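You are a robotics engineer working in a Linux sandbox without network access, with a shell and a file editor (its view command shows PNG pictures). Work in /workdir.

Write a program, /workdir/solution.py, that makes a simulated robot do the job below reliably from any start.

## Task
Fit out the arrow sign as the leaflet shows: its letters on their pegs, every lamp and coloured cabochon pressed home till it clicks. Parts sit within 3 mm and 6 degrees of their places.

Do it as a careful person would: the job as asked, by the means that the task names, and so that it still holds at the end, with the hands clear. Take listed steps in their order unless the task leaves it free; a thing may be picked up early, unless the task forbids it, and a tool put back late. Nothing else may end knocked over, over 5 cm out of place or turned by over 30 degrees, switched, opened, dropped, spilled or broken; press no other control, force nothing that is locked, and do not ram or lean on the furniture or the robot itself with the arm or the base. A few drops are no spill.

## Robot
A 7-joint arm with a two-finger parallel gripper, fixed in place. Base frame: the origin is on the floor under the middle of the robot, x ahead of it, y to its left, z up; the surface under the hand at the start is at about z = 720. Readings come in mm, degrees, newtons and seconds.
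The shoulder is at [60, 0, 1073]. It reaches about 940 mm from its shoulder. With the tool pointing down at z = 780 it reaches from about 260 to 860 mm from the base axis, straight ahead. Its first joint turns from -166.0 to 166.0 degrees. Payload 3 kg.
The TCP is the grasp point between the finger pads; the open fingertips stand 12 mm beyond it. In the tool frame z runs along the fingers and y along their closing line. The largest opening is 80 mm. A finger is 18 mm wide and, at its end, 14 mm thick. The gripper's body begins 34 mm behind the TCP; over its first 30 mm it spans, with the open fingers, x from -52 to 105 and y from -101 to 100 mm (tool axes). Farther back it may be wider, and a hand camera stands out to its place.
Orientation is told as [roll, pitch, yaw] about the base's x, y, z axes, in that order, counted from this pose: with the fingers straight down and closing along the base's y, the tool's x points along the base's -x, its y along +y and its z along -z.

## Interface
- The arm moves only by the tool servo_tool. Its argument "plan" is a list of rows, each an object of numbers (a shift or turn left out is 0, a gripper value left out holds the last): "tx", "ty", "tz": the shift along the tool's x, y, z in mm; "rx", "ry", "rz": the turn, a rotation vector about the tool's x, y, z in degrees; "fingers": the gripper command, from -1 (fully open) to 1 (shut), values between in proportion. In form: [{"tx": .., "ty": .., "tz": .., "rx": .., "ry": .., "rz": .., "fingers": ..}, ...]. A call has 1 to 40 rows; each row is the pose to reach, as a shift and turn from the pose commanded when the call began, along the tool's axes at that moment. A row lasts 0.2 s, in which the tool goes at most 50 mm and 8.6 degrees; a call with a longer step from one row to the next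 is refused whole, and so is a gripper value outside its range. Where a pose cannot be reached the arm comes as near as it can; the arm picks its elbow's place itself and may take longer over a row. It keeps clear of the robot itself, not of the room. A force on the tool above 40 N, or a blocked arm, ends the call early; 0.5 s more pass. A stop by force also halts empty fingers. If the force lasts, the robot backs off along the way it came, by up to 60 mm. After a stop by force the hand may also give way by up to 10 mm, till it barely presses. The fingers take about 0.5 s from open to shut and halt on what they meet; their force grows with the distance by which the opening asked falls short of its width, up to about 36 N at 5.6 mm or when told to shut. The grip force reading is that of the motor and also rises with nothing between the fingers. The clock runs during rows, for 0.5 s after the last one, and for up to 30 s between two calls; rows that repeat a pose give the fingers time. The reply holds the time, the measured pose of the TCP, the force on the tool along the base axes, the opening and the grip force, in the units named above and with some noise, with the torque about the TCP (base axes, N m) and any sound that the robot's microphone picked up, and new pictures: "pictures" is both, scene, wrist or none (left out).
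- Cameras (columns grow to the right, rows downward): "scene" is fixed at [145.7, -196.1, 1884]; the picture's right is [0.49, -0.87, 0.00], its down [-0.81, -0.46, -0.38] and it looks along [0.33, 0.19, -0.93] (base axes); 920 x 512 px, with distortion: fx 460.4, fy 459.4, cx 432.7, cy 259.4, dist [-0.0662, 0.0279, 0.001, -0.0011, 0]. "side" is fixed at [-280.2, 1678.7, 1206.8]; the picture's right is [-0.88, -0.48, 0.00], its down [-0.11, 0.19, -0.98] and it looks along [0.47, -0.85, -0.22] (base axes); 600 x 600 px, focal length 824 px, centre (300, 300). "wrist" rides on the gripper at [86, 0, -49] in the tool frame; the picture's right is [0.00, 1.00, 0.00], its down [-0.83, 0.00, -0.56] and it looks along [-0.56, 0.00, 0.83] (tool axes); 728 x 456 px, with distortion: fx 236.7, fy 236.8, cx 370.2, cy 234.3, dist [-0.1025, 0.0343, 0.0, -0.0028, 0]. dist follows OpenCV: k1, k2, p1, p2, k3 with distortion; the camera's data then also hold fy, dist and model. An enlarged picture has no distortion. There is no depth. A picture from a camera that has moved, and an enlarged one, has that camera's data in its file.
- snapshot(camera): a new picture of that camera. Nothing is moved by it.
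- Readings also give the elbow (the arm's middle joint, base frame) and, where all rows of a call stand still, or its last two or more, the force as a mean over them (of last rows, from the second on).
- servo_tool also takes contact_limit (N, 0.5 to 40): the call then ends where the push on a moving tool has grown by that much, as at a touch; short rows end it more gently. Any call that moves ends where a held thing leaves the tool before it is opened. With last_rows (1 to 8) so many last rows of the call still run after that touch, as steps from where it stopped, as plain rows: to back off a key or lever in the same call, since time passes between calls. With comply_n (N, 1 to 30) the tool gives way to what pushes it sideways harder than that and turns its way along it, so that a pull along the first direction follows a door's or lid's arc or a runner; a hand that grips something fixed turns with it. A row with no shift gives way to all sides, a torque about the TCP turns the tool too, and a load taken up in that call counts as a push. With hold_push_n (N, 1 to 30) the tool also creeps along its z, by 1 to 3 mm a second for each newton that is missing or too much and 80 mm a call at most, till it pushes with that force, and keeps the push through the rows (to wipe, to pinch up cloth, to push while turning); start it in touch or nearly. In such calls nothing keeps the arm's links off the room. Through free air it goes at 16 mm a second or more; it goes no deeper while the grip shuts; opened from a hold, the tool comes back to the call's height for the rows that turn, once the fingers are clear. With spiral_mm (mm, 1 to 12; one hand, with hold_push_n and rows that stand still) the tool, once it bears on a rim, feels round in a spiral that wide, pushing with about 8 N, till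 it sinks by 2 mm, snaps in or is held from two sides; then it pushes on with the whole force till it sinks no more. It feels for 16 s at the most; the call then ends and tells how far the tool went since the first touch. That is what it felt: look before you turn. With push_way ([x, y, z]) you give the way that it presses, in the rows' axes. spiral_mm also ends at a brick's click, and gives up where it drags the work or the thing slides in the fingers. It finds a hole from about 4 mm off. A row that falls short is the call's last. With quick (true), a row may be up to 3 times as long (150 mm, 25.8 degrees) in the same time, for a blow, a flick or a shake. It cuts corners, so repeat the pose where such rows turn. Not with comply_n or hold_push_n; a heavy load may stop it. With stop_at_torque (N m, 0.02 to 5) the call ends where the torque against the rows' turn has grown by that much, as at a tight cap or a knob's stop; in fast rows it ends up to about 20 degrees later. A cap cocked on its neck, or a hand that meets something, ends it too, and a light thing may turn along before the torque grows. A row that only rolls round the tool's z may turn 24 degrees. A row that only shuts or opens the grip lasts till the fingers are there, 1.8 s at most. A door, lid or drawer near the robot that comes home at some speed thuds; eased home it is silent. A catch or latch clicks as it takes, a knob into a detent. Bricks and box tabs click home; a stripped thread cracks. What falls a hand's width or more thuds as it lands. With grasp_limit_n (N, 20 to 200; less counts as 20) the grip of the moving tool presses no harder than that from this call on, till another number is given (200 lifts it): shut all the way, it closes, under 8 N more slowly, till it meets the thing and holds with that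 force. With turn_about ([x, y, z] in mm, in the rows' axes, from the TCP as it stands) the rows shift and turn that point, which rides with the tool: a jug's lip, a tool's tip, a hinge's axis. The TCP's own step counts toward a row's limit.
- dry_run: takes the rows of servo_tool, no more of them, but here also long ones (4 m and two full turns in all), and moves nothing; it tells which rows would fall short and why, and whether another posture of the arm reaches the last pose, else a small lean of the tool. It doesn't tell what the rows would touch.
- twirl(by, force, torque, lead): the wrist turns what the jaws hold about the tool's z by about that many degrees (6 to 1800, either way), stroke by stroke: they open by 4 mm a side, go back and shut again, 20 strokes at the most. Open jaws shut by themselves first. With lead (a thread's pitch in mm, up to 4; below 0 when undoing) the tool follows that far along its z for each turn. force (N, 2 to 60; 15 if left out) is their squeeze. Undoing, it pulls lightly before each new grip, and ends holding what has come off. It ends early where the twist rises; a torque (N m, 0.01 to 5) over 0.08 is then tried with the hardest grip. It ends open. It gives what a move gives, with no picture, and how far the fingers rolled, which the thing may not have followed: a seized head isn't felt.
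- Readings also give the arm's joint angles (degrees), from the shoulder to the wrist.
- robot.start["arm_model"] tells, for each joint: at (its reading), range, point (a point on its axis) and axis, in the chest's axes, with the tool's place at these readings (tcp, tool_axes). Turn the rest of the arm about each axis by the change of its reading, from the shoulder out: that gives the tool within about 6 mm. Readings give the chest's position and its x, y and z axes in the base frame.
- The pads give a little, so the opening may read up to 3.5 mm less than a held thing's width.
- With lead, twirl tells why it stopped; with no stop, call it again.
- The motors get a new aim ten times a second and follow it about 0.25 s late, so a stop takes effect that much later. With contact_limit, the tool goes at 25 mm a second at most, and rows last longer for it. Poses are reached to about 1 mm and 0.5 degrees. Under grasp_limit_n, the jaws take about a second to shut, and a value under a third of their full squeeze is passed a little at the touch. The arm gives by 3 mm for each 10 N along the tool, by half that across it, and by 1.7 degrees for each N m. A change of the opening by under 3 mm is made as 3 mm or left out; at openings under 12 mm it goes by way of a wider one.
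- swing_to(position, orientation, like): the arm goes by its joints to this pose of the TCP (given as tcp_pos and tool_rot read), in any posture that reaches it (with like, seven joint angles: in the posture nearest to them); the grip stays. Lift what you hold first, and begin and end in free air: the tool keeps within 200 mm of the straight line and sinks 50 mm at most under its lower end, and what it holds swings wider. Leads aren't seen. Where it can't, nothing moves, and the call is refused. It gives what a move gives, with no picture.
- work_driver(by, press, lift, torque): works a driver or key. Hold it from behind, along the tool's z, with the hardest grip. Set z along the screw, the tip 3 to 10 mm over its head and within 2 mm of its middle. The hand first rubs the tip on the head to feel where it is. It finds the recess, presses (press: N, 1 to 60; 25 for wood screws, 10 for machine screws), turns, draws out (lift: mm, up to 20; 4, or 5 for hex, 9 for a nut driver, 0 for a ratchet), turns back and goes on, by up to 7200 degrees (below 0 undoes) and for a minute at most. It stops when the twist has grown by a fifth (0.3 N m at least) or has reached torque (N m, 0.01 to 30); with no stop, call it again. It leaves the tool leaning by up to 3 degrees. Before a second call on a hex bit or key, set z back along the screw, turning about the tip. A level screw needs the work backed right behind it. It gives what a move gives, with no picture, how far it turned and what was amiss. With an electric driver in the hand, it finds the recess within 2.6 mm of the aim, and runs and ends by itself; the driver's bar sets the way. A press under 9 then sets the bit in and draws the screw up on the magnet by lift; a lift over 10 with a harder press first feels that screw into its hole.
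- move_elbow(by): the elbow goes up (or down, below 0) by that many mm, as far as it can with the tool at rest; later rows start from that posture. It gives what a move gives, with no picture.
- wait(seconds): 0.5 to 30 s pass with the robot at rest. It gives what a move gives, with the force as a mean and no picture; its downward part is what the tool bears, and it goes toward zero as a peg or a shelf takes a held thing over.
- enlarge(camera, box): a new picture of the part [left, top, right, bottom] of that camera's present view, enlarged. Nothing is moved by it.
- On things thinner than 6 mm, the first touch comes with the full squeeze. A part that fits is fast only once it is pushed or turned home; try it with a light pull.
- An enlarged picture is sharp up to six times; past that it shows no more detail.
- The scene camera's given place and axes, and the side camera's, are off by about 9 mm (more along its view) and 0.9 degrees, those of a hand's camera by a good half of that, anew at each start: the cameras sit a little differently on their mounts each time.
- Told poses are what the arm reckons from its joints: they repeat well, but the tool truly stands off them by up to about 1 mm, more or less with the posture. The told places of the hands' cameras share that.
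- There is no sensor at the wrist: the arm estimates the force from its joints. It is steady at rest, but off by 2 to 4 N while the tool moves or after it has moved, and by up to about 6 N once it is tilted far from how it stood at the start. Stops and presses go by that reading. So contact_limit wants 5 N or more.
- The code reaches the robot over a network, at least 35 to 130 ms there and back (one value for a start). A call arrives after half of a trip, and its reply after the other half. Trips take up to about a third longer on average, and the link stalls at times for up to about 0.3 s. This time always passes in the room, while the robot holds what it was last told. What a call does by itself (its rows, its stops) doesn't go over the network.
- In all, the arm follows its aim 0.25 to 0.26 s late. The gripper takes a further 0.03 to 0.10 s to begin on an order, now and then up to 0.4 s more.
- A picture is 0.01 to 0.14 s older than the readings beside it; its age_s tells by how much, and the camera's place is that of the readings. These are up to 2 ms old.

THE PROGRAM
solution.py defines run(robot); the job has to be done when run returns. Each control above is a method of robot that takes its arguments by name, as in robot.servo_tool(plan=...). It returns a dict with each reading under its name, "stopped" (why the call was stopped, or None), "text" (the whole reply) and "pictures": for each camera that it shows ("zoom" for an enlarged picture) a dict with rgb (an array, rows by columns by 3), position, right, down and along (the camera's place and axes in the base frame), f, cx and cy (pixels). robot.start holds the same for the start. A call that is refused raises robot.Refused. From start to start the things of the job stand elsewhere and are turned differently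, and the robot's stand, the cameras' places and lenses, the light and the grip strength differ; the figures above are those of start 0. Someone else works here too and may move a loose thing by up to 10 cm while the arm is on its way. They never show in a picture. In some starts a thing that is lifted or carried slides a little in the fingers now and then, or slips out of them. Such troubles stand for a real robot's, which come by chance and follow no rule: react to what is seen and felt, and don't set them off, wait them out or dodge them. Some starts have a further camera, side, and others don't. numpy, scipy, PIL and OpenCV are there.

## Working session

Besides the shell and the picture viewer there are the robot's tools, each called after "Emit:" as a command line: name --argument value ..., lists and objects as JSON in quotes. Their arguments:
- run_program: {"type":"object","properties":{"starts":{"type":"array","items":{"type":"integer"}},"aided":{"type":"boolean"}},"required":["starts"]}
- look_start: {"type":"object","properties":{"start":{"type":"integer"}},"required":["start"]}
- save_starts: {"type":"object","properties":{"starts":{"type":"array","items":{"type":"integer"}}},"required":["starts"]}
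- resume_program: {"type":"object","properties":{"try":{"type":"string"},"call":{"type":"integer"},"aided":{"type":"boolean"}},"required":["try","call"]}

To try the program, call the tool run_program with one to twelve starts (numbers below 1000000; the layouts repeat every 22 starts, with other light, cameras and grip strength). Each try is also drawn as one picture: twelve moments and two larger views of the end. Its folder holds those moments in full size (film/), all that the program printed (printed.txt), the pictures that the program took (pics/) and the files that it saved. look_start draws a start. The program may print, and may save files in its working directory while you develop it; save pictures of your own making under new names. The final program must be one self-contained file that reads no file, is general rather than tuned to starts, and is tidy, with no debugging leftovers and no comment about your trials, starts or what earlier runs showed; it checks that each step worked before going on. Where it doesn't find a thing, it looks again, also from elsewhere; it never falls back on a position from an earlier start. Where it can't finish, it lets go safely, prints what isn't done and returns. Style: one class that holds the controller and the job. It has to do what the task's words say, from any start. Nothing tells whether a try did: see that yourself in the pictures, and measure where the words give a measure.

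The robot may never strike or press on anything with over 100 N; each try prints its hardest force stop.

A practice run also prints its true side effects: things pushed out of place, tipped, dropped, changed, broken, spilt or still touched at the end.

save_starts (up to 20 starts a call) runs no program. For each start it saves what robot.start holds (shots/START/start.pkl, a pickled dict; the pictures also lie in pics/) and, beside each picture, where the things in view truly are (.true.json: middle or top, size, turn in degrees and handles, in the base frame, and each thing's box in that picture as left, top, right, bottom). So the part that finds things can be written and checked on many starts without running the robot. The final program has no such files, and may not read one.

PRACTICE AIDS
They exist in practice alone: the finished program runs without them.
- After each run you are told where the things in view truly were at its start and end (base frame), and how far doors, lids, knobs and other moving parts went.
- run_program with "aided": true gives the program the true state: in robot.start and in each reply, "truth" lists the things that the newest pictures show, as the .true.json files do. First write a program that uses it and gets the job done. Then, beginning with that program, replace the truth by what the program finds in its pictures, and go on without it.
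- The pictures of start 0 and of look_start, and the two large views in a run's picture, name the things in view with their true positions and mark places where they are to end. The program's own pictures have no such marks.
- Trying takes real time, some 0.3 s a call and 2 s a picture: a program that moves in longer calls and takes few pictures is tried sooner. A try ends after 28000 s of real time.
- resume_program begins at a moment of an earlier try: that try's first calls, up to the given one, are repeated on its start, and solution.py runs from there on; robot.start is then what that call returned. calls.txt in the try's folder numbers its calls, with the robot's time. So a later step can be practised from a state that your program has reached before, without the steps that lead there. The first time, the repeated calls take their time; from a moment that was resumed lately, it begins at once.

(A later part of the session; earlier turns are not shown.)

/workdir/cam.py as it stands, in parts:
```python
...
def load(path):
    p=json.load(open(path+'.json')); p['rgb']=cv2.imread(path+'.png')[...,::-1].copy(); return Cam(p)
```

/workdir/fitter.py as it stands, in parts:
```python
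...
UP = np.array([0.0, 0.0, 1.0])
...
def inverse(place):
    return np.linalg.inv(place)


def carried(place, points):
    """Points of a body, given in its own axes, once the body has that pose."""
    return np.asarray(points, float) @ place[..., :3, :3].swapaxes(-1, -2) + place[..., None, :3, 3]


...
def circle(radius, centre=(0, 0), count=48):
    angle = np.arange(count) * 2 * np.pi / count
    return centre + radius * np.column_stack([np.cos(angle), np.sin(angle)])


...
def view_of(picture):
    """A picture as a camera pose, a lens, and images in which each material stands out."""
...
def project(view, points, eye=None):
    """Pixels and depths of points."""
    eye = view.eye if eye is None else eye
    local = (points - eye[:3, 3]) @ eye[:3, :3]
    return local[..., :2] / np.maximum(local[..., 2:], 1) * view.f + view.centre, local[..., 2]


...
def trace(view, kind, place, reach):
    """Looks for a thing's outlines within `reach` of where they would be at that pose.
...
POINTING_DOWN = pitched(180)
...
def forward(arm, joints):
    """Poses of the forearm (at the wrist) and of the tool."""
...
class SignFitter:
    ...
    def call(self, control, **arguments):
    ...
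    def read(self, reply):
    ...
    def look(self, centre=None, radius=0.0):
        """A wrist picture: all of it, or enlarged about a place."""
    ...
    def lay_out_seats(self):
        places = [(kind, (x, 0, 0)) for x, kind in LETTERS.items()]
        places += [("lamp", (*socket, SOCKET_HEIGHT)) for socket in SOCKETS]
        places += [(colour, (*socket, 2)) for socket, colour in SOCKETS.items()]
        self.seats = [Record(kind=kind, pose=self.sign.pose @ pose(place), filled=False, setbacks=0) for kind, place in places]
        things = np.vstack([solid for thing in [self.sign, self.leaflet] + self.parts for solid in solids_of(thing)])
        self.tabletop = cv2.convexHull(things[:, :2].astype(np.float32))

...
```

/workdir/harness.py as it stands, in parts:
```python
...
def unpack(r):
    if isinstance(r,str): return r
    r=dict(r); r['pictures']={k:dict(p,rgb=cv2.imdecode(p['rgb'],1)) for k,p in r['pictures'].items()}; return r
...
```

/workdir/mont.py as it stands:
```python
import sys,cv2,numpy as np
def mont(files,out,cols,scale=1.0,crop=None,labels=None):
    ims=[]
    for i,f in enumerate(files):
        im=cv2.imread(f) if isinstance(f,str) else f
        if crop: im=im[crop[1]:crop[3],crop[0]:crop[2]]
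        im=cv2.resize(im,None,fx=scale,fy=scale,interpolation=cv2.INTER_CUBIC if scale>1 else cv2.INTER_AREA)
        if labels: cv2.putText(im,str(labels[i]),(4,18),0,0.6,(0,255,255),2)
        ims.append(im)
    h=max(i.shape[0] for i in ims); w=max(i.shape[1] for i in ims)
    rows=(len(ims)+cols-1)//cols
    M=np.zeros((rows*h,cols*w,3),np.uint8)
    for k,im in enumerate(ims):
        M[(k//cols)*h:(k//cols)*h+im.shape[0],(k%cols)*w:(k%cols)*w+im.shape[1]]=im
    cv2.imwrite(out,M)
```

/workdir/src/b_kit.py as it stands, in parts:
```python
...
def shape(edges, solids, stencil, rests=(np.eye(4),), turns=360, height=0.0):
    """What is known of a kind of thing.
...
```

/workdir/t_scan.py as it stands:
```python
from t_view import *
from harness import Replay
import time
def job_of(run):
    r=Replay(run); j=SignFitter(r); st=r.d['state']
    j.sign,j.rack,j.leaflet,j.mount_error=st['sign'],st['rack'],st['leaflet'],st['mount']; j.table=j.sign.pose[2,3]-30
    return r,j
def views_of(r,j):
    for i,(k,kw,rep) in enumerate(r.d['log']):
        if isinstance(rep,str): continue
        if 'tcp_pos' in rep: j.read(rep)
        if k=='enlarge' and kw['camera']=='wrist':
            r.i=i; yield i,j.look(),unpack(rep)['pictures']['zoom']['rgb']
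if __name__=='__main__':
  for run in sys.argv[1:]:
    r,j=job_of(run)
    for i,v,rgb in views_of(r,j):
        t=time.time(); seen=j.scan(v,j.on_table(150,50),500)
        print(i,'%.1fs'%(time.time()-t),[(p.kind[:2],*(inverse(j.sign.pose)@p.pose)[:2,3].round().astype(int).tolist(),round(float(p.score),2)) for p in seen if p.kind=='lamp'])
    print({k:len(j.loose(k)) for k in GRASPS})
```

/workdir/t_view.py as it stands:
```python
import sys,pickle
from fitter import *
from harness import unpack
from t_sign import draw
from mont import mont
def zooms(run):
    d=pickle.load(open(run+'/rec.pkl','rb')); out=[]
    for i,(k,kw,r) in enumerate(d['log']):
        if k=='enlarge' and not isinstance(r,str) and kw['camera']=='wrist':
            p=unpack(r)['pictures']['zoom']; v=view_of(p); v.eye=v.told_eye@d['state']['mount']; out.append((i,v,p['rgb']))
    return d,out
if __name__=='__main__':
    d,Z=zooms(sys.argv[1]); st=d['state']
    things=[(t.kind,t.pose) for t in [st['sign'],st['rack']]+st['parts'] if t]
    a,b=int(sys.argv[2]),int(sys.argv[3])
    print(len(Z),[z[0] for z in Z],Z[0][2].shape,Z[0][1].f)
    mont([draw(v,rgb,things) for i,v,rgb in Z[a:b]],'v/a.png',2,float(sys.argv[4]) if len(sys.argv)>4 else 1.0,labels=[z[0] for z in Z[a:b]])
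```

```bash
cd /workdir && cat > t_calls.py <<'E'
import sys,pickle,numpy as np
d=pickle.load(open(sys.argv[1]+'/rec.pkl','rb'))
for a in sys.argv[2:]:
  lo,hi=(a.split('-')+[a])[:2]
  for i in range(int(lo),int(hi)+1):
    k,kw,r=d['log'][i-1]
    if isinstance(r,str): print(i,k,{a:np.round(b,0).tolist() for a,b in kw.items()} if k=='swing_to' else '',r); continue
    if k=='enlarge': print(i,k,kw['box']); continue
    x=''
    if k=='servo_tool': x=f"{len(kw['plan'])}r {[round(v,1) for v in kw['plan'][-1].values()]}"
    print(i,k[:5],x,r['tcp_pos'],r['tool_rot'],'F',r['force'],'T',r['ft_torque'],'w',r['width'],'q',np.round(r['joint angles']).astype(int).tolist(),(r['stopped'] or '')[:50],r.get('heard',''))
E
python3 t_calls.py runs/014_start0 196-197 423-424 378-379 661-662; grep -v "forgotten \[\]" runs/014_start3/log.txt | sed 's/  */ /g; s/\[ /[/g' | grep -B14 -A3 SETBACK | cut -c1-110; python3 t_calls.py runs/014_start3 447-452
```

```text
196 servo 1r [1.0, -0.2, 0.2, 0.0, 0.0, 0.0] [532.2, 116.3, 802.7] [0.1, -51.0, 180.0] F [-1.4, -1.6, -0.5] T [0.25, -0.25, -0.11] w 19.6 q [2, 44, 9, 96, 3, 90, -169]  
197 servo 15r [17.1, -0.0, 13.9, 0.0, 0.0, 0.0] [532.4, 116.5, 794.0] [0.1, -51.0, 180.0] F [-1.5, -1.0, 1.3] T [0.24, -0.28, -0.1] w 19.6 q [2, 45, 9, 96, 3, 89, -169] stopped in row 9: the force on the tool changed by 
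423 servo 1r [0.3, 0.6, -0.6, 0.0, 0.0, 0.0] [531.1, 116.6, 802.5] [0.2, -47.9, -165.2] F [-1.7, -1.5, -2.8] T [0.23, -0.03, -0.04] w 19.6 q [0, 44, 16, 98, -10, 88, -173]  
424 servo 15r [16.5, -0.1, 14.9, 0.0, 0.0, 0.0] [530.6, 117.7, 790.1] [0.0, -48.2, -165.1] F [-2.5, -2.3, -1.2] T [0.12, -0.16, -0.2] w 19.6 q [0, 45, 16, 98, -10, 87, -173] stopped in row 11: the force on the tool changed b 
378 servo 1r [-0.2, 0.0, 0.2, 0.0, 0.0, 0.0] [461.4, -134.7, 803.4] [0.1, 67.9, -29.8] F [-1.7, -3.1, -1.1] T [0.29, -0.16, -0.42] w 19.6 q [-21, 47, -1, 97, 8, 103, 4]  
379 servo 16r [-21.0, -0.0, 8.5, 0.0, 0.0, 0.0] [461.9, -134.9, 792.1] [0.1, 67.9, -29.8] F [-2.4, -3.0, 0.5] T [0.17, -0.25, -0.41] w 19.6 q [-21, 49, -1, 96, 8, 103, 4] stopped in row 10: the force on the tool changed b 
661 servo 2r [1.0, -0.0, -12.0, 0.0, 0.0, 0.0] [502.4, -263.1, 759.4] [-0.1, 5.0, -13.3] F [-0.3, 1.1, -2.1] T [-0.12, -0.11, -0.1] w 42.2 q [-27, 31, -3, 129, 0, 25, -17]  
662 servo 4r [6.8, -0.1, -77.7, 0.0, 0.0, 0.0] [502.2, -262.5, 834.6] [-0.2, 5.1, -13.3] F [-2.0, 0.9, -0.3] T [-0.05, -0.18, -0.16] w 0.0 q [-27, 20, -4, 131, -1, 34, -16] stopped in row 4: the held thing left the tool; th 
241 gripped [0.2 -0.4 0. ] 21.0 19.6 [-0.7 -1.7 1.3]
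246 in hand 0.51 0.66 [-1. 0.7 -0.1] [-0.3 -3.1 0.2]
246 sign 0.69 115 [-0.1 0.2 0.5]
251 in hand 0.51 0.66 [0.2 0.3 0.6] [-0.1 -0.2 0.1]
251 sign 0.71 127 [-0.3 0.1 0.2]
255 lowered [-0.1 -0.2 10.4] False 19.6
258 in hand 0.69 0.65 [-0.4 0.1 -0.6] [-0. -3.9 0. ]
258 sign 0.68 125 [-0.2 0.2 0.1]
263 in hand 0.66 0.66 [0. -0. -0.1] [0. -1.1 -0. ]
263 sign 0.73 132 [-0.4 0.2 0.4]
268 lowered [1. -0.2 10.5] False 19.6
271 in hand 0.5 0.66 [-0.9 0.1 -0.2] [-0.1 0.1 0. ]
271 sign 0.69 128 [-0.3 0.1 0.1]
275 lowered [-0.6 0.1 10.9] False 19.6
276 SETBACK the lamp does not go in
281 set down 3.5 19.6
289 lamp [263. -0.] from [-297. -25.] direct cost 0.9 doubt 0.0 [40, -48]
291 seen [-0.6 -0. -0.5] [-0.1 -0. 0.1] room 6.0
--
383 seen [-0.2 -0.1 -0. ] [0. 0. -0.1] room 6.0
389 gripped [-0.1 0.3 -0.2] 21.0 19.6 [1. -1.1 0.6]
394 set down 0.5 19.6
399 lamp [178. -70.] from [-220. 223.] direct cost 1.7 doubt 0.0 [-30, 58]
401 not seen 0.74 1.0
401 seen [0. 0. -0.] [-0. 0. -0.] room 6.0
407 gripped [0.1 0.8 -0.2] 21.0 19.2 [-0.4 0.5 0.7]
414 in hand 0.33 0.67 [0.9 -0. -3.3] [0. 0.9 -0. ]
414 sign 0.91 182 [-0. -0.2 -0. ]
418 lowered [0.2 1.3 1. ] False 19.6
422 pushed True [1. 7. 25.] 780.5
427 sits 0.0 0.0 [0. 0. 0.] [-0. -0. -0.]
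429 sits 1.0 0.26 [0.2 -0.1 0.1] [0. 0. 0.]
429 lamp [337. 0.] from [-37. -203.] direct cost 5.9 doubt 0.0 [-25, 63]
432 SETBACK swing_to was refused: it found no way there; nothing moved
438 lamp [178. 70.] from [172. -179.] DETOUR cost 6.3 doubt 0.2 [-10, -10]
441 seen [-0.4 -0.4 0.1] [0.1 -0. 0.8] room 6.0
447 gripped [-0.5 0.1 0.2] 22.8 19.2 [0.1 -0.8 1.9]
450 SETBACK swing_to was refused: it found no way there; nothing moved
447 servo 1r [0.0, 0.0, 0.0, 0.0, 0.0, 0.0, 1.0] [285.4, -154.1, 735.4] [0.4, -9.9, 45.9] F [0.1, -0.8, 1.9] T [0.04, 0.03, -0.02] w 19.2 q [-69, 30, 11, 151, -126, -5, 20]  
448 servo 3r [-2.1, 0.1, -11.8, 0.0, 0.0, 0.0] [285.7, -154.0, 747.3] [0.4, -9.9, 45.9] F [1.0, -0.7, 1.2] T [-0.04, 0.2, -0.08] w 19.2 q [-65, 27, 7, 152, -124, -8, 20]  
449 servo 4r [-13.4, 0.5, -76.8, 0.0, 0.0, 0.0] [285.0, -154.3, 825.6] [0.3, -9.9, 45.9] F [-0.5, -0.8, 1.4] T [0.04, -0.02, -0.1] w 19.2 q [-30, 13, -23, 152, -139, -23, 43]  
450 swing_to {'position': [541.0, 48.0, 902.0], 'orientation': [-19.0, -21.0, 51.0], 'like': [3.0, 7.0, -9.0, 149.0, -69.0, -7.0, 16.0]} REFUSED it found no way there; nothing moved
451 servo 2r [-6.0, 0.2, -34.5, 0.0, 0.0, 0.0] [284.6, -153.8, 861.2] [0.3, -9.9, 45.8] F [0.0, 0.5, 1.1] T [-0.07, 0.03, -0.08] w 19.2 q [-22, 8, -29, 150, -150, -28, 57]  
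452 swing_to {'position': [657.0, -72.0, 949.0], 'orientation': [-31.0, -23.0, 39.0], 'like': [-2.0, 14.0, -13.0, 129.0, -77.0, -1.0, 31.0]} REFUSED it found no way there; nothing moved
```

```bash
cd /workdir && cat > t_pic.py <<'E'
from t_view import *
d=pickle.load(open(sys.argv[1]+'/rec.pkl','rb')); ims=[]
ids=[int(a) for a in sys.argv[4:]]
for i in ids:
    ims.append(unpack(d['log'][i-1][2])['pictures']['zoom']['rgb'][...,::-1].copy())
mont(ims,'v/a.png',int(sys.argv[2]),float(sys.argv[3]),labels=ids)
E
python3 t_pic.py runs/014_start0 2 0.9 192 420 375 237 546 629
```

```text
(no output)
```

View /workdir/v/a.png

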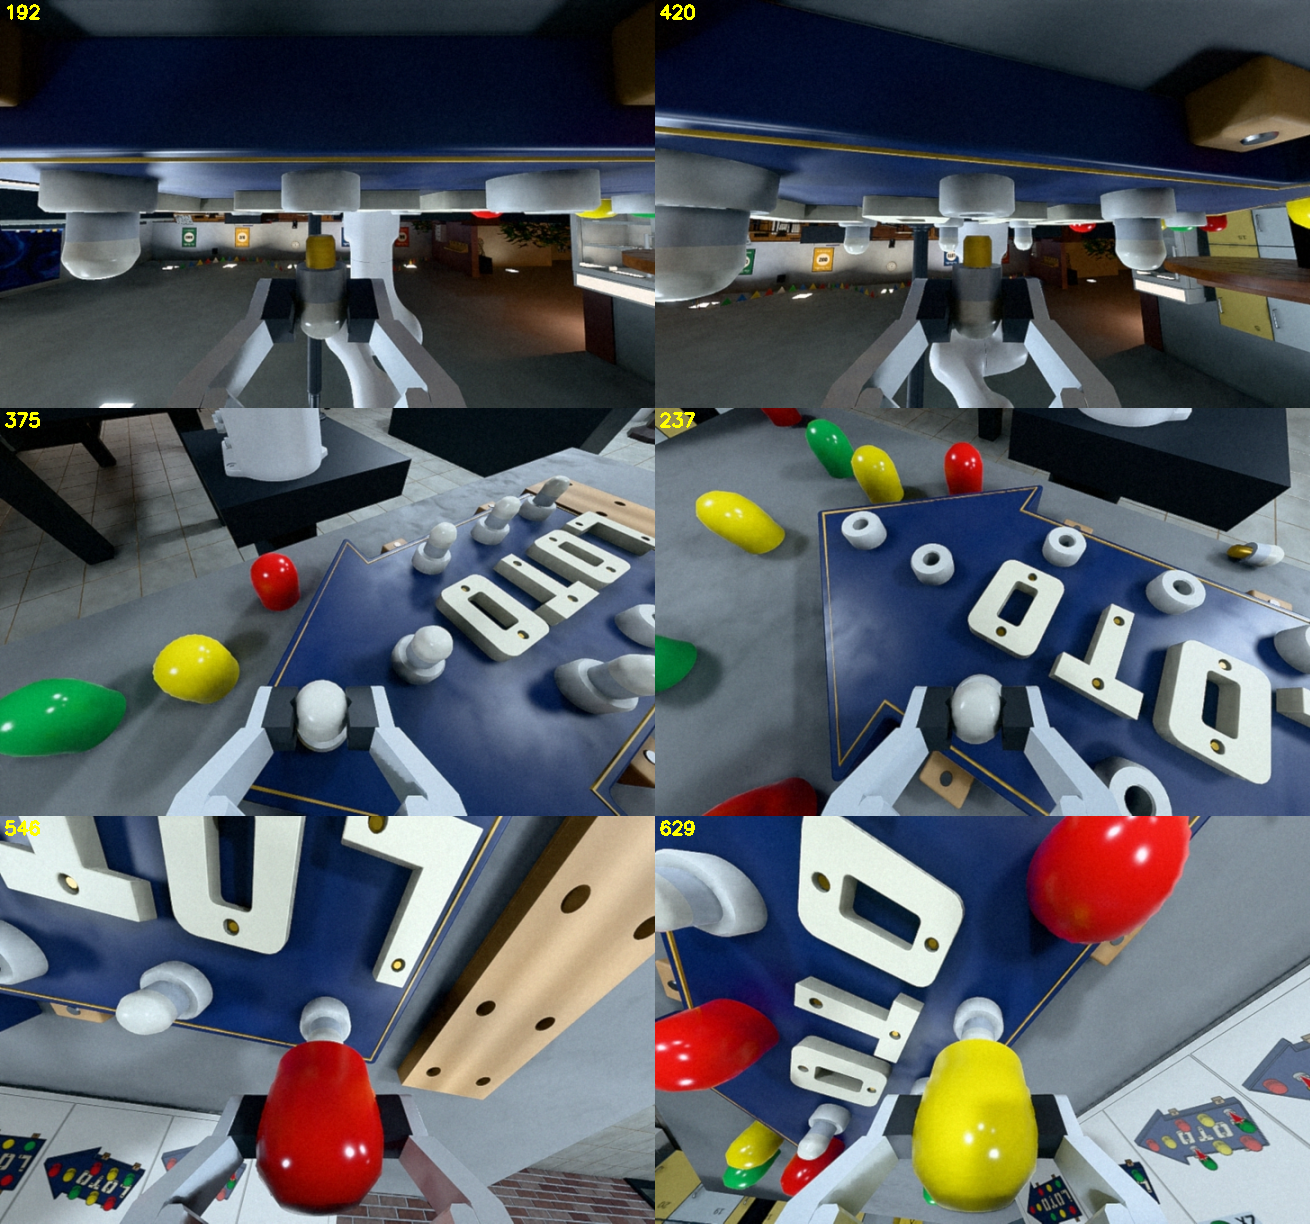

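```bash
cd /workdir && cp solution.py dev_full.py && cat > solution.py <<'E'
import sys
sys.path.insert(0,'/workdir')
from fitter import *
import pickle
from harness import unpack
def run(robot):
    st=unpack(pickle.load(open('/workdir/runs/014_start0/rec.pkl','rb'))['start'])
    print(robot.start['text'][:400])
    P=np.array(robot.start['tcp_pos'])-(0,0,15)
    for cam,h in (('side',50),('scene',43)):
        p=st['pictures'][cam]; v=view_of(p); c=project(v,P[None])[0][0]
        for s in (1,2.5):
            z=robot.enlarge(camera=cam,box=[int(c[0]-h*s),int(c[1]-h*s),int(c[0]+h*s),int(c[1]+h*s)])['pictures']['zoom']
            cv2.imwrite(f'{cam}{s}.png',z['rgb'][...,::-1])
E
sed -n 195,199p runs/014_start0/calls.txt | cut -c1-150
```

```text
195 320.3 s servo_tool
196 321.1 s servo_tool
197 323.5 s servo_tool
198 324.3 s servo_tool
199 325.1 s servo_tool
```

Emit:
resume_program --try "014_start0" --call 197

```text
start 0: the program ran to its end; ended at 324 s after 4 calls; force stops 0; side effects: sign lamp1 is still touched; picture: runs/015_start0/film.png
truly, at the start (base frame, mm): angled letter middle [803.0, 452.0, 726.0], turned -48.0 degrees; round letter middle [564.0, 561.0, 726.0], turned 72.0 degrees; crossed letter middle [678.0, 393.0, 726.0], turned 91.0 degrees; round letter middle [648.0, 260.0, 726.0], turned 74.0 degrees; plug-in lamp middle [297.0, 426.0, 730.0], turned 177.0 degrees; plug-in lamp middle [574.0, 491.0, 730.0], turned 179.0 degrees; plug-in lamp middle [512.0, 277.0, 730.0], turned 159.0 degrees; plug-in lamp middle [499.0, 466.0, 730.0], turned -169.0 degrees; plug-in lamp middle [461.0, 433.0, 730.0], turned 82.0 degrees; plug-in lamp middle [653.0, 68.0, 730.0], turned 115.0 degrees; plug-in lamp middle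 [271.0, 196.0, 730.0], turned -155.0 degrees; plug-in lamp middle [377.0, 529.0, 730.0], turned 129.0 degrees; cabochon middle [324.0, -113.0, 744.0], turned -157.0 degrees; cabochon middle [501.0, -264.0, 744.0], turned 160.0 degrees; cabochon middle [629.0, -212.0, 744.0], turned 76.0 degrees; cabochon middle [366.0, -280.0, 744.0], turned -107.0 degrees
truly, at the end (base frame, mm): angled letter middle [455.0, 215.0, 756.0], turned -90.0 degrees; round letter middle [455.0, 148.0, 756.0], turned 90.0 degrees; crossed letter middle [456.0, 83.0, 756.0], turned -90.0 degrees; round letter middle [455.0, 17.0, 756.0], turned 90.0 degrees; plug-in lamp middle [297.0, 426.0, 730.0], turned 177.0 degrees; plug-in lamp middle [527.0, 116.0, 783.0], turned 15.0 degrees; plug-in lamp middle [512.0, 277.0, 730.0], turned 159.0 degrees; plug-in lamp middle [499.0, 466.0, 730.0], turned -169.0 degrees; plug-in lamp middle [461.0, 433.0, 730.0], turned 82.0 degrees; plug-in lamp middle [653.0, 68.0, 730.0], turned 115.0 degrees; plug-in lamp middle [271.0, 196.0, 730.0], turned -155.0 degrees; plug-in lamp middle [525.0, 205.0, 772.0], turned -11.0 degrees; cabochon middle [324.0, -113.0, 744.0], turned -157.0 degrees; cabochon middle [501.0, -264.0, 744.0], turned 160.0 degrees; cabochon middle [629.0, -212.0, 744.0], turned 76.0 degrees; cabochon middle [366.0, -280.0, 744.0], turned -107.0 degrees
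time: 323.5
tcp_pos: [532.5, 116.6, 793.9]
tool_rot: [0.1, -51.0, 180.0]
force: [-1.5, -1.0, 1.3]
ft_torque: [0.24, -0.28, -0.1]
width: 19.6
gripper_force: 36.1
joint angles: [2.5, 45.4, 9.2, 96.0, 2.7, 89.2, -169.3]
elbow: [340.9, 25.1, 1237.0]
joints allow a turn about the tool's z of: [330.0, -80.0]
chest position: [-0.1, 0.1, 1073.0]
chest axes: [[1.0, 0.0, 0.0], [0.0, 1.0, 0.0], [0.0, 0.0, 1.
```

```bash
cd /workdir && python3 -c "
from mont import mont
mont(['runs/015_start0/'+n for n in ('side1.png','scene1.png','side2.5.png','scene2.5.png')],'v/a.png',2,1.0)"
```

```text
(no output)
```

View /workdir/v/a.png

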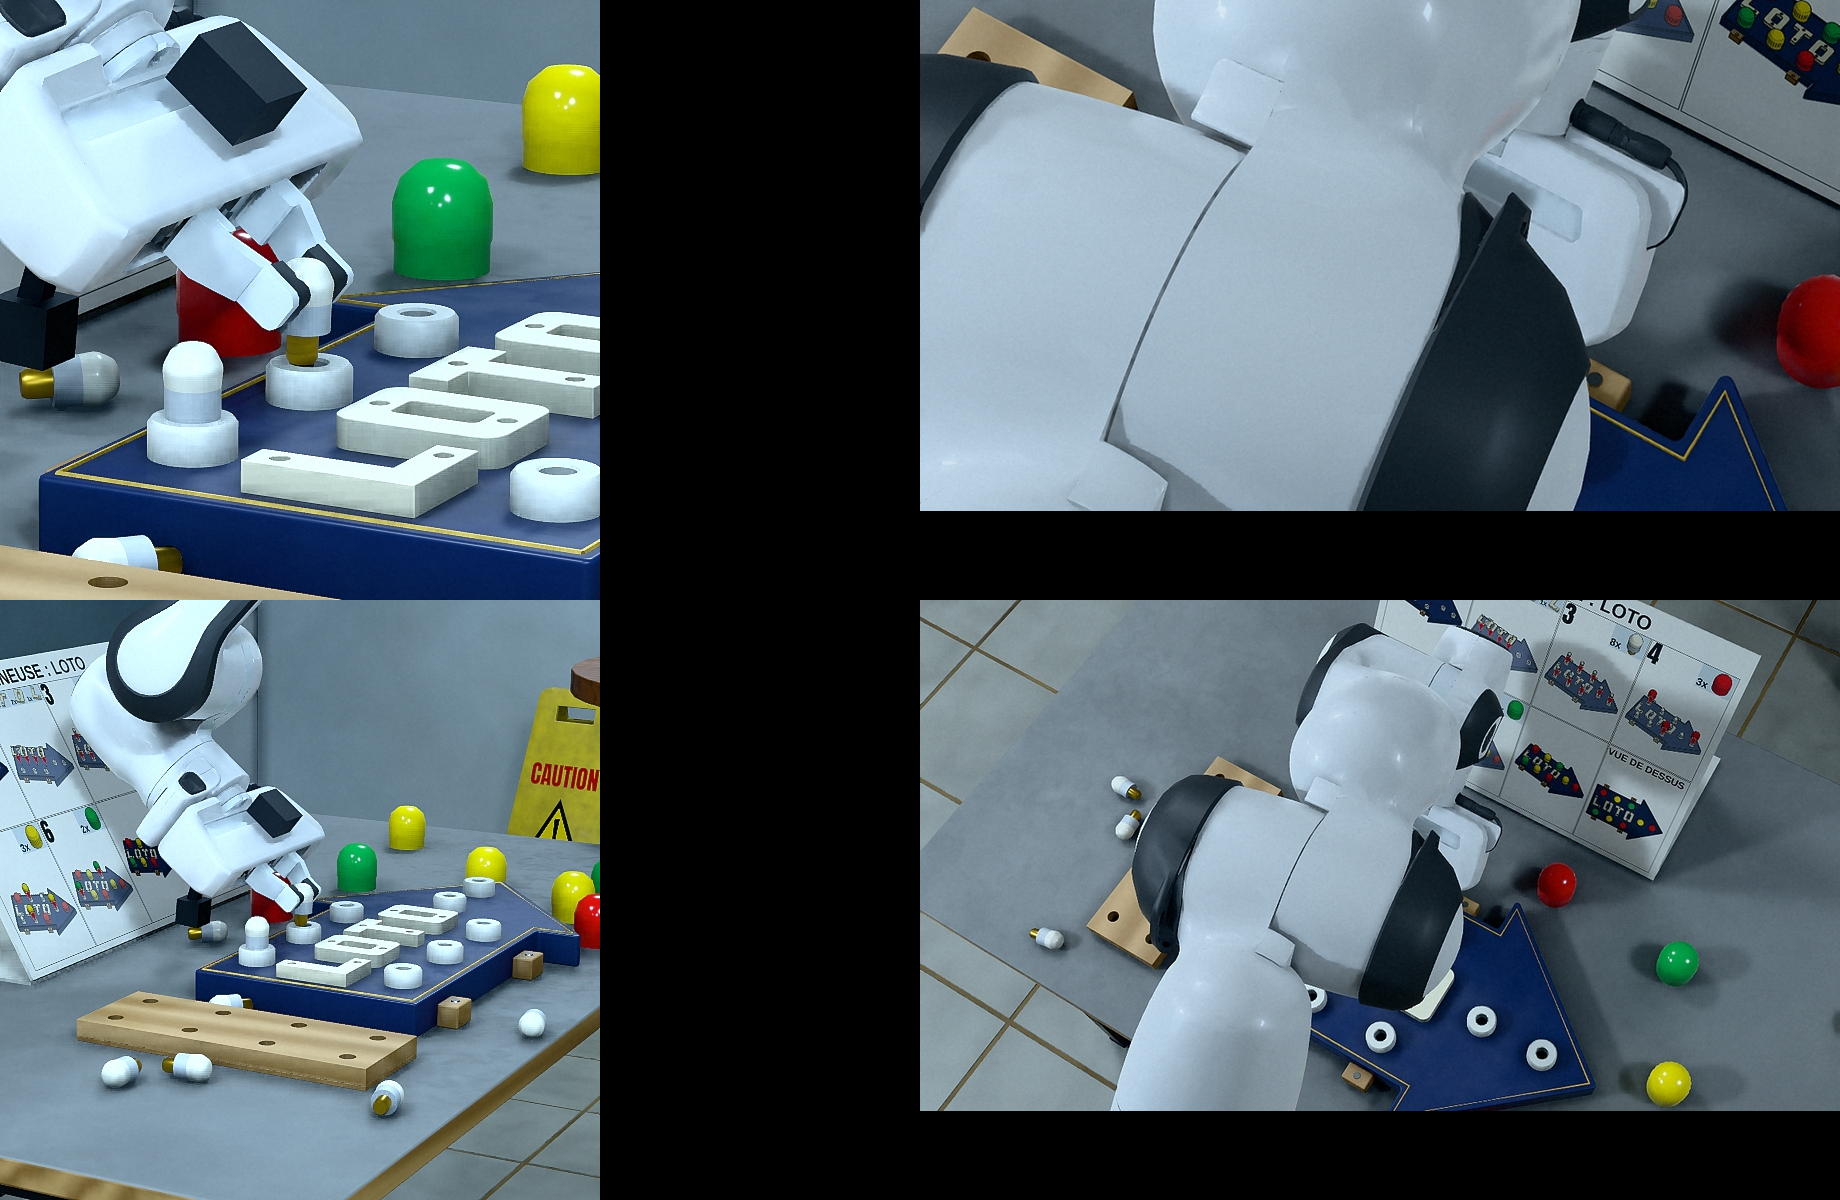

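```bash
cd /workdir && cp dev_full.py solution.py && cat > t_hand.py <<'E'
from t_scan import *
def state_at(r,j,i):
    for k,kw,rep in r.d['log'][max(0,i-6):i]:
        if not isinstance(rep,str) and 'tcp_pos' in rep: j.read(rep)
    r.i=i-1; v=j.look(); return v,unpack(r.d['log'][i-1][2])['pictures']['zoom']['rgb']
def nominal(j,kind):
    """the exact grasp that fits the present tool pose best"""
    g=GRASPS[kind]; P=j.tool@inverse(g.tools); best=None
    seats=[s for s in j.seats if s.kind==kind]
    c=np.array([[np.linalg.norm((p-s.pose)[:2,3])+60*np.linalg.norm(p[:3,2]-UP)+(0 if e else 99)+3*d for p,e,d in zip(P,g.exact,g.doubts)] for s in seats])
    a,b=np.unravel_index(c.argmin(),c.shape); return P[b],seats[a]
def overlay(v,rgb,kind,T,marks=None,half=70,scale=3,gain=1.0):
    c=project(v,carried(T,np.vstack(SHAPES[kind].solids)))[0]; c=((c.min(0)+c.max(0))/2).round().astype(int); o=c-half
    M=np.array([[scale,0,-scale*o[0]],[0,scale,-scale*o[1]]],float)
    im=cv2.convertScaleAbs(cv2.warpAffine(rgb[...,::-1].copy(),M,(2*half*scale,)*2,flags=cv2.INTER_CUBIC),alpha=gain)
    bl=cv2.warpAffine(v.blind,M,im.shape[:2]); cv2.drawContours(im,cv2.findContours((bl>128).astype(np.uint8),cv2.RETR_LIST,cv2.CHAIN_APPROX_NONE)[0],-1,(255,128,0),1)
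    for pts,h,s in SHAPES[kind].edges:
        uv=(project(v,carried(T,pts))[0]-o)*scale
        if h: uv=cv2.convexHull(uv.astype(np.float32))[:,0]
        cv2.polylines(im,[np.round(uv*16).astype(np.int32)],True,(255,0,255),1,cv2.LINE_AA,4)
    if marks is not None:
        for p in (marks[:,5:]-o)*scale: cv2.circle(im,tuple(np.round(p).astype(int).tolist()),1,(255,255,0),-1)
    return im
if __name__=='__main__':
    r,j=job_of(sys.argv[1]); j.lay_out_seats(); ims=[]
    for a in sys.argv[2:]:
        i,kind=a.split(':'); v,rgb=state_at(r,j,int(i)); T,seat=nominal(j,kind)
        ims.append(overlay(v,rgb,kind,T,trace(v,kind,T,2.5)[0],*((72,3,1.3) if kind=='lamp' else (108,2))))
    mont(ims,'v/a.png',3,labels=sys.argv[2:])
E
python3 t_hand.py runs/014_start0 192:lamp 420:lamp 164:lamp 237:lamp 375:lamp 290:lamp 546:red 629:yellow 681:yellow
```

```text
(no output)
```

View /workdir/v/a.png

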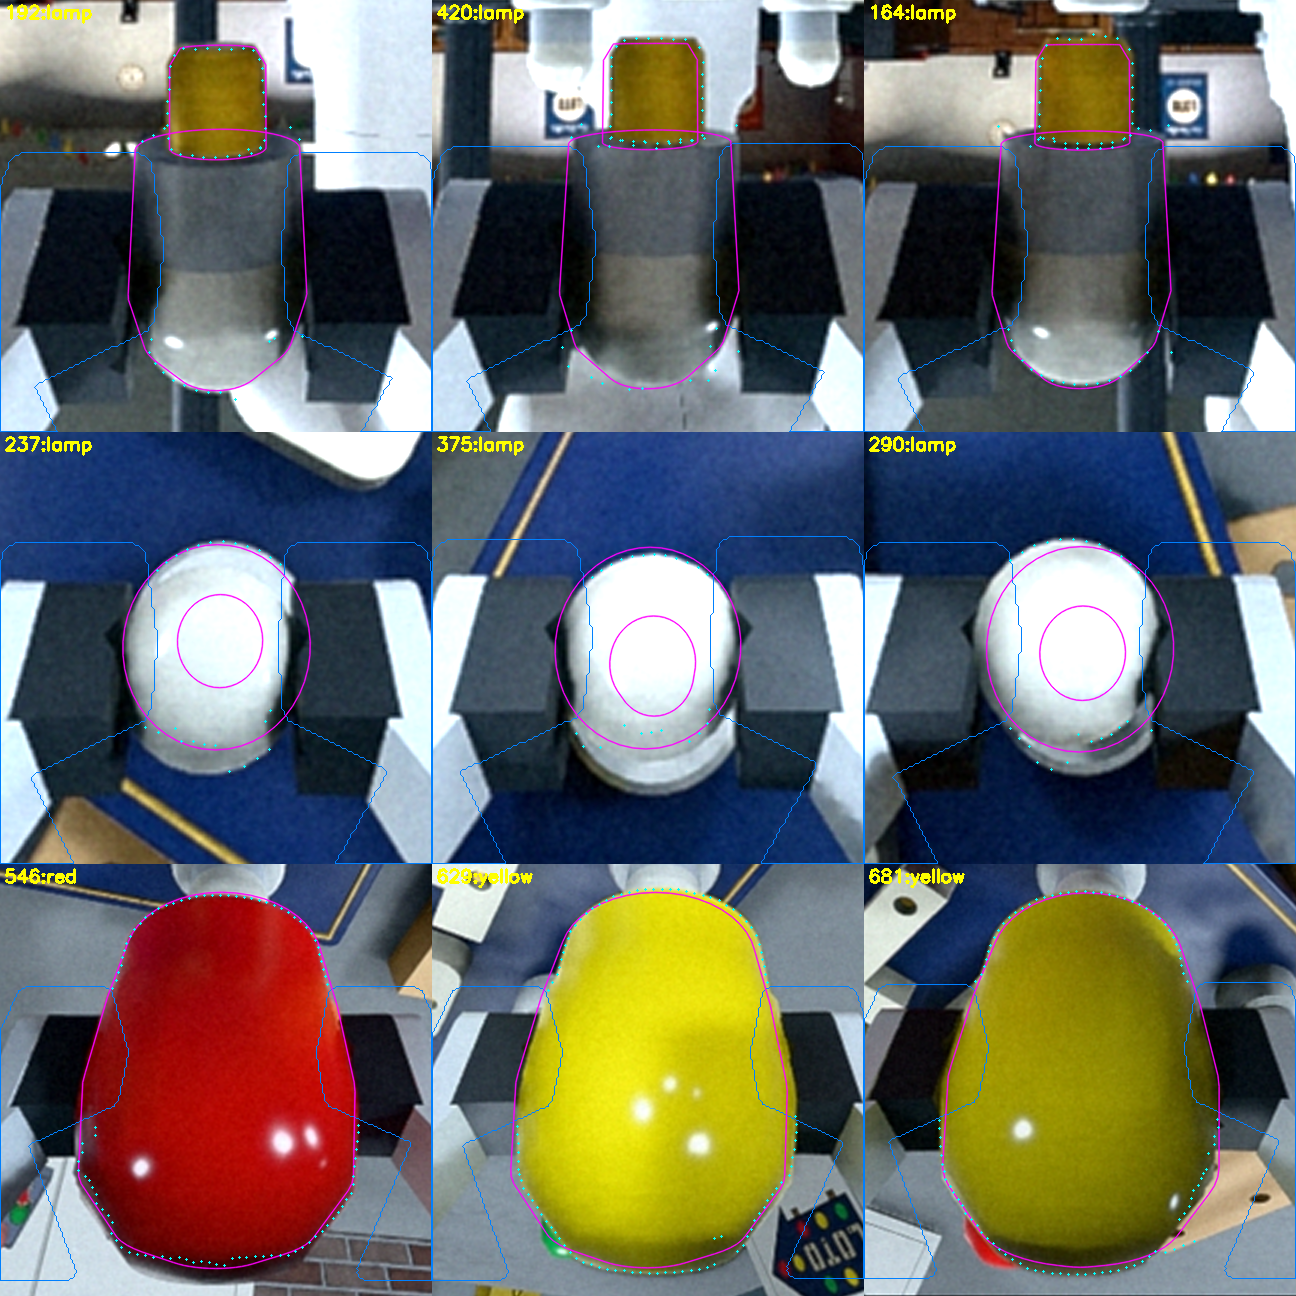

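```bash
cd /workdir && cat > solution.py <<'E'
import sys
sys.path.insert(0,'/workdir')
from fitter import *
def show(r): print(r['time'],r['tcp_pos'],r['tool_rot'],r['force'],r['width'],r['stopped'],[l for l in r['text'].split('\n') if not l.startswith(('time','tcp','tool_rot','force','ft_','width','gripper','joint','elbow','chest'))])
def run(robot):
    s=robot.start; R=Rotation.from_euler('xyz',s['tool_rot'],degrees=True).as_matrix()@POINTING_DOWN[:3,:3]
    show(s)
    r=robot.servo_tool(plan=[{}]*3,hold_push_n=10,spiral_mm=5,push_way=(-UP@R).tolist()); show(r)
    r=robot.servo_tool(plan=[{}]*3); show(r)
E
```

```text
(no output)
```

Emit:
resume_program --try "014_start0" --call 197

```text
start 0: the program ran to its end; ended at 329 s after 2 calls; force stops 0; side effects: sign lamp1 is still touched; picture: runs/016_start0/film.png
truly, at the start (base frame, mm): angled letter middle [803.0, 452.0, 726.0], turned -48.0 degrees; round letter middle [564.0, 561.0, 726.0], turned 72.0 degrees; crossed letter middle [678.0, 393.0, 726.0], turned 91.0 degrees; round letter middle [648.0, 260.0, 726.0], turned 74.0 degrees; plug-in lamp middle [297.0, 426.0, 730.0], turned 177.0 degrees; plug-in lamp middle [574.0, 491.0, 730.0], turned 179.0 degrees; plug-in lamp middle [512.0, 277.0, 730.0], turned 159.0 degrees; plug-in lamp middle [499.0, 466.0, 730.0], turned -169.0 degrees; plug-in lamp middle [461.0, 433.0, 730.0], turned 82.0 degrees; plug-in lamp middle [653.0, 68.0, 730.0], turned 115.0 degrees; plug-in lamp middle [271.0, 196.0, 730.0], turned -155.0 degrees; plug-in lamp middle [377.0, 529.0, 730.0], turned 129.0 degrees; cabochon middle [324.0, -113.0, 744.0], turned -157.0 degrees; cabochon middle [501.0, -264.0, 744.0], turned 160.0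 degrees; cabochon middle [629.0, -212.0, 744.0], turned 76.0 degrees; cabochon middle [366.0, -280.0, 744.0], turned -107.0 degrees
truly, at the end (base frame, mm): angled letter middle [455.0, 215.0, 756.0], turned -90.0 degrees; round letter middle [455.0, 148.0, 756.0], turned 90.0 degrees; crossed letter middle [456.0, 83.0, 756.0], turned -90.0 degrees; round letter middle [455.0, 17.0, 756.0], turned 90.0 degrees; plug-in lamp middle [297.0, 426.0, 730.0], turned 177.0 degrees; plug-in lamp middle [525.0, 116.0, 773.0], turned 15.0 degrees; plug-in lamp middle [512.0, 277.0, 730.0], turned 159.0 degrees; plug-in lamp middle [499.0, 466.0, 730.0], turned -169.0 degrees; plug-in lamp middle [461.0, 433.0, 730.0], turned 82.0 degrees; plug-in lamp middle [653.0, 68.0, 730.0], turned 115.0 degrees; plug-in lamp middle [271.0, 196.0, 730.0], turned -155.0 degrees; plug-in lamp middle [525.0, 205.0, 772.0], turned -11.0 degrees; cabochon middle [324.0, -113.0, 744.0], turned -157.0 degrees; cabochon middle [501.0, -264.0, 744.0], turned 160.0 degrees; cabochon middle [629.0, -212.0, 744.0], turned 76.0 degrees; cabochon middle [366.0, -280.0, 744.0], turned -107.0 degrees
323.5 [532.5, 116.6, 793.9] [0.1, -51.0, 180.0] [-1.5, -1.0, 1.3] 19.6 stopped in row 9: the force on the tool changed by as much as was asked; the commanded pose now lies on the row's line, as far along as the tool got ["stopped in row 9: the force on the tool changed by as much as was asked; the commanded pose now lies on the row's line, as far along as the tool got"]
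328.1 [530.3, 115.6, 783.4] [-0.2, -51.6, -179.9] [-2.8, 0.0, 1.3] 19.6 stopped in row 3: it sank and bears again, or is held from two sides; the commanded pose is now the measured one ['mean force: [-3.11, -0.29, 6.3]', 'the tool went since the first touch: [-1.9, -0.6, -10.5]', 'stopped in row 3: it sank and bears again, or is held from two sides; the commanded pose is now the measured one']
329.3 [530.4, 115.7, 783.4] [-0.2, -51.5, -179.8] [-2.7, -0.3, 0.9] 19.6 None ['mean force: [-2.71, -0.14, 0.98]']
```

Emit:
resume_program --try "014_start0" --call 551

```text
start 0: the program ran to its end; ended at 859 s after 2 calls; force stops 0; side effects: sign dome7 is still touched; picture: runs/017_start0/film.png
truly, at the start (base frame, mm): angled letter middle [803.0, 452.0, 726.0], turned -48.0 degrees; round letter middle [564.0, 561.0, 726.0], turned 72.0 degrees; crossed letter middle [678.0, 393.0, 726.0], turned 91.0 degrees; round letter middle [648.0, 260.0, 726.0], turned 74.0 degrees; plug-in lamp middle [297.0, 426.0, 730.0], turned 177.0 degrees; plug-in lamp middle [574.0, 491.0, 730.0], turned 179.0 degrees; plug-in lamp middle [512.0, 277.0, 730.0], turned 159.0 degrees; plug-in lamp middle [499.0, 466.0, 730.0], turned -169.0 degrees; plug-in lamp middle [461.0, 433.0, 730.0], turned 82.0 degrees; plug-in lamp middle [653.0, 68.0, 730.0], turned 115.0 degrees; plug-in lamp middle [271.0, 196.0, 730.0], turned -155.0 degrees; plug-in lamp middle [377.0, 529.0, 730.0], turned 129.0 degrees; cabochon middle [324.0, -113.0, 744.0], turned -157.0 degrees; cabochon middle [501.0, -264.0, 744.0], turned 160.0 degrees; cabochon middle [629.0, -212.0, 744.0], turned 76.0 degrees; cabochon middle [366.0, -280.0, 744.0], turned -107.0 degrees
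truly, at the end (base frame, mm): angled letter middle [455.0, 215.0, 756.0], turned -90.0 degrees; round letter middle [455.0, 149.0, 756.0], turned 90.0 degrees; crossed letter middle [455.0, 83.0, 756.0], turned -90.0 degrees; round letter middle [455.0, 17.0, 756.0], turned 90.0 degrees; plug-in lamp middle [385.0, 27.0, 772.0], turned -55.0 degrees; plug-in lamp middle [525.0, 27.0, 772.0], turned 15.0 degrees; plug-in lamp middle [499.0, 118.0, 760.0], turned -2.0 degrees; plug-in lamp middle [455.0, -58.0, 772.0], turned -57.0 degrees; plug-in lamp middle [385.0, 205.0, 773.0], turned 86.0 degrees; plug-in lamp middle [455.0, -132.0, 773.0], turned -38.0 degrees; plug-in lamp middle [385.0, 116.0, 772.0], turned -29.0 degrees; plug-in lamp middle [525.0, 205.0, 772.0], turned -11.0 degrees; cabochon middle [324.0, -113.0, 744.0], turned -157.0 degrees; cabochon middle [501.0, -264.0, 744.0], turned 160.0 degrees; cabochon middle [629.0, -212.0, 744.0], turned 76.0 degrees; cabochon middle [366.0, -280.0, 744.0], turned -107.0 degrees
851.0 [526.3, 205.7, 778.5] [0.0, 0.0, 15.0] [0.1, 0.6, -1.5] 41.2 None []
857.4 [525.4, 205.4, 778.0] [0.1, -0.5, 14.9] [-0.3, -0.1, -1.9] 41.2 stopped in row 3: it sank and bears again, or is held from two sides; the commanded pose is now the measured one ['mean force: [-0.55, 0.59, 6.37]', 'the tool went since the first touch: [-1.1, -0.2, 0.3]', 'stopped in row 3: it sank and bears again, or is held from two sides; the commanded pose is now the measured one']
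858.6 [525.4, 205.4, 778.0] [0.0, -0.5, 14.9] [-0.4, 0.2, -1.5] 41.2 None ['mean force: [-0.35, 0.4, -1.33]']
```

```bash
cd /workdir && python3 t_calls.py runs/014_start3 430-432 439-440 | cut -c1-220; python3 -c "
import pickle,numpy as np
d=pickle.load(open('runs/014_start3/rec.pkl','rb')); print(d['start']['arm_model']['range'])"; cat > solution.py <<'E'
import sys
sys.path.insert(0,'/workdir')
from fitter import *
def run(robot):
    j=SignFitter(robot)
    def go(q):
        q=np.array(q,float); T=forward(j.arm,q)[1]; a=Rotation.from_matrix((T@POINTING_DOWN)[:3,:3]).as_euler("xyz",degrees=True)
        try: j.call("swing_to",position=T[:3,3].tolist(),orientation=a.tolist(),like=q.tolist()); print('ok ',q.round().astype(int).tolist(),'->',j.joints.round().astype(int).tolist()); return True
        except Setback as e: print('NO ',j.joints.round().astype(int).tolist(),'to',q.round().astype(int).tolist(),T[:3,3].round(),str(e)[22:60]); return False
    A=np.array([-22,-2,-29,150,-150,-28,57.]); B=np.array([3,-3,-9,149,-69,-7,16.]); H=np.array([0,0,0,120,0,60,0.])
    go(H); go(H+(B-H)/2); go(B); 
    for t in (0.25,0.5,0.75,1): go(B+(A-B)*t)
    go(B) or go((A+B)/2) or go(A+(B-A)/4)
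    go(A); go(A+(0,0,0,-20,0,0,0)); go(A+(0,0,0,-20,75,0,0)); go(A+(0,0,0,-20,150,0,0)); go(A+(0,0,0,-20,150,60,0))
    go(H); go(A); go(H)
E
```

```text
430 swing  [411.1, -200.3, 1089.0] [-22.4, -29.0, 7.9] F [-0.1, -1.9, 2.5] T [0.16, 0.21, 0.0] w 80.1 q [-44, -43, 19, 167, 26, 20, -49]  
431 swing  [218.5, -89.8, 823.1] [46.4, -2.9, 108.1] F [0.1, 0.5, 0.3] T [-0.03, -0.02, -0.09] w 80.1 q [-60, 2, 46, 167, -26, 58, -100]  
432 swing_to {'position': [264.0, -68.0, 831.0], 'orientation': [27.0, -43.0, -149.0], 'like': [-90.0, 46.0, 86.0, 167.0, -77.0, 95.0, -150.0]} REFUSED it found no way there; nothing moved
439 swing  [427.7, -246.0, 911.8] [-28.4, -3.8, 20.8] F [-1.0, -1.3, 2.7] T [0.14, -0.06, 0.0] w 80.1 q [-14, -4, -26, 154, -78, 12, 16]  
440 swing  [284.6, -155.1, 825.4] [-0.2, -10.0, 46.3] F [0.2, -1.7, 0.5] T [0.23, 0.07, -0.15] w 80.1 q [-36, 13, -17, 151, -141, -22, 44]  
[[-164.0, 164.0], [-99.0, 99.0], [-164.0, 164.0], [6.0, 174.0], [-164.0, 164.0], [-33.0, 179.0], [-209.0, 119.0]]
```

Emit:
run_program --starts '[3]'

```text
start 3: the program ran to its end; ended at 36 s after 16 calls; force stops 0; side effects: none; picture: runs/018_start3/film.png
truly, at the start (base frame, mm): angled letter middle [754.0, 212.0, 726.0], turned 71.0 degrees; round letter middle [409.0, 276.0, 726.0], turned -4.0 degrees; crossed letter middle [753.0, 82.0, 726.0], turned 93.0 degrees; round letter middle [502.0, 267.0, 726.0], turned 164.0 degrees; plug-in lamp middle [647.0, 103.0, 730.0], turned 137.0 degrees; plug-in lamp middle [610.0, 20.0, 730.0], turned 95.0 degrees; plug-in lamp middle [660.0, 190.0, 730.0], turned 154.0 degrees; plug-in lamp middle [319.0, 351.0, 730.0], turned 133.0 degrees; plug-in lamp middle [271.0, 253.0, 730.0], turned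 171.0 degrees; plug-in lamp middle [257.0, 48.0, 730.0], turned 148.0 degrees; plug-in lamp middle [280.0, -161.0, 730.0], turned 161.0 degrees; plug-in lamp middle [614.0, 240.0, 730.0], turned 86.0 degrees; cabochon middle [543.0, -406.0, 744.0], turned -81.0 degrees; cabochon middle [528.0, -625.0, 744.0], turned 125.0 degrees; cabochon middle [303.0, -274.0, 744.0], turned -115.0 degrees; cabochon middle [392.0, -415.0, 744.0], turned -161.0 degrees
truly, at the end (base frame, mm): angled letter middle [754.0, 212.0, 726.0], turned 71.0 degrees; round letter middle [409.0, 276.0, 726.0], turned -4.0 degrees; crossed letter middle [753.0, 82.0, 726.0], turned 93.0 degrees; round letter middle [502.0, 267.0, 726.0], turned 164.0 degrees; plug-in lamp middle [647.0, 103.0, 730.0], turned 137.0 degrees; plug-in lamp middle [610.0, 20.0, 730.0], turned 95.0 degrees; plug-in lamp middle [660.0, 190.0, 730.0], turned 154.0 degrees; plug-in lamp middle [319.0, 351.0, 730.0], turned 133.0 degrees; plug-in lamp middle [271.0, 253.0, 730.0], turned 171.0 degrees; plug-in lamp middle [257.0, 48.0, 730.0], turned 148.0 degrees; plug-in lamp middle [280.0, -161.0, 730.0], turned 161.0 degrees; plug-in lamp middle [614.0, 240.0, 730.0], turned 86.0 degrees; cabochon middle [543.0, -406.0, 744.0], turned -81.0 degrees; cabochon middle [528.0, -625.0, 744.0], turned 125.0 degrees; cabochon middle [303.0, -274.0, 744.0], turned -115.0 degrees; cabochon middle [392.0, -415.0, 744.0], turned -161.0 degrees
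ok  [0, 0, 0, 120, 0, 60, 0] -> [3, 0, -3, 120, 0, 60, 0]
ok  [2, -2, -4, 134, -34, 26, 8] -> [1, -2, -4, 134, -34, 27, 7]
ok  [3, -3, -9, 149, -69, -7, 16] -> [-2, -3, -4, 149, -67, -7, 14]
ok  [-3, -3, -14, 149, -89, -12, 26] -> [-6, -3, -11, 150, -85, -13, 22]
ok  [-10, -2, -19, 150, -110, -18, 36] -> [-12, -3, -16, 150, -107, -18, 34]
ok  [-16, -2, -24, 150, -130, -23, 47] -> [-20, -2, -20, 150, -129, -23, 46]
ok  [-22, -2, -29, 150, -150, -28, 57] -> [-27, -2, -24, 150, -149, -28, 56]
ok  [3, -3, -9, 149, -69, -7, 16] -> [3, -3, -9, 149, -68, -7, 16]
ok  [-22, -2, -29, 150, -150, -28, 57] -> [-27, -2, -25, 150, -149, -28, 56]
ok  [-22, -2, -29, 130, -150, -28, 57] -> [-27, -2, -24, 130, -150, -28, 57]
ok  [-22, -2, -29, 130, -75, -28, 57] -> [-25, -2, -26, 130, -76, -28, 58]
ok  [-22, -2, -29, 130, 0, -28, 57] -> [-27, -2, -24, 130, -1, -28, 58]
ok  [-22, -2, -29, 130, 0, 32, 57] -> [-26, -2, -25, 130, 0, 32, 57]
ok  [0, 0, 0, 120, 0, 60, 0] -> [0, 0, 0, 120, 0, 60, 0]
ok  [-22, -2, -29, 150, -150, -28, 57] -> [-29, -2, -22, 150, -149, -28, 55]
ok  [0, 0, 0, 120, 0, 60, 0] -> [-2, 0, 2, 120, 0, 60, 0]
```

```bash
cd /workdir && cat > solution.py <<'E'
import sys,pickle
sys.path.insert(0,'/workdir')
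from fitter import *
def run(robot):
    j=SignFitter(robot); L=pickle.load(open('/workdir/runs/014_start3/rec.pkl','rb'))['log']
    def go(q):
        q=np.array(q,float); T=forward(j.arm,q)[1]; a=Rotation.from_matrix((T@POINTING_DOWN)[:3,:3]).as_euler("xyz",degrees=True)
        try: j.call("swing_to",position=T[:3,3].tolist(),orientation=a.tolist(),like=q.tolist()); print('ok ',q.round().astype(int).tolist(),'->',j.joints.round().astype(int).tolist()); return True
        except Setback as e: print('NO ',j.joints.round().astype(int).tolist(),'to',q.round().astype(int).tolist(),T[:3,3].round(),str(e)[22:60]); return False
    H=np.array([0,0,0,120,0,60,0.]); go(H); go(L[438][1]['like']); A=np.array(L[448][2]['joint angles']); go(A)
    B=np.array(L[449][1]['like'])
    go(B); go(A); go((A+B)/2); go(A)
    A=np.array(L[450][2]['joint angles']); B=np.array(L[451][1]['like']); go(A); go(B); go(A); go((A+B)/2); go(B); go(H)
    go(L[429][1]['like']); go(L[430][1]['like']); A=j.joints; B=np.array(L[431][1]['like'])
    for t in (0.25,0.5,0.75,1): go(A+(B-A)*t)
E
```

```text
(no output)
```

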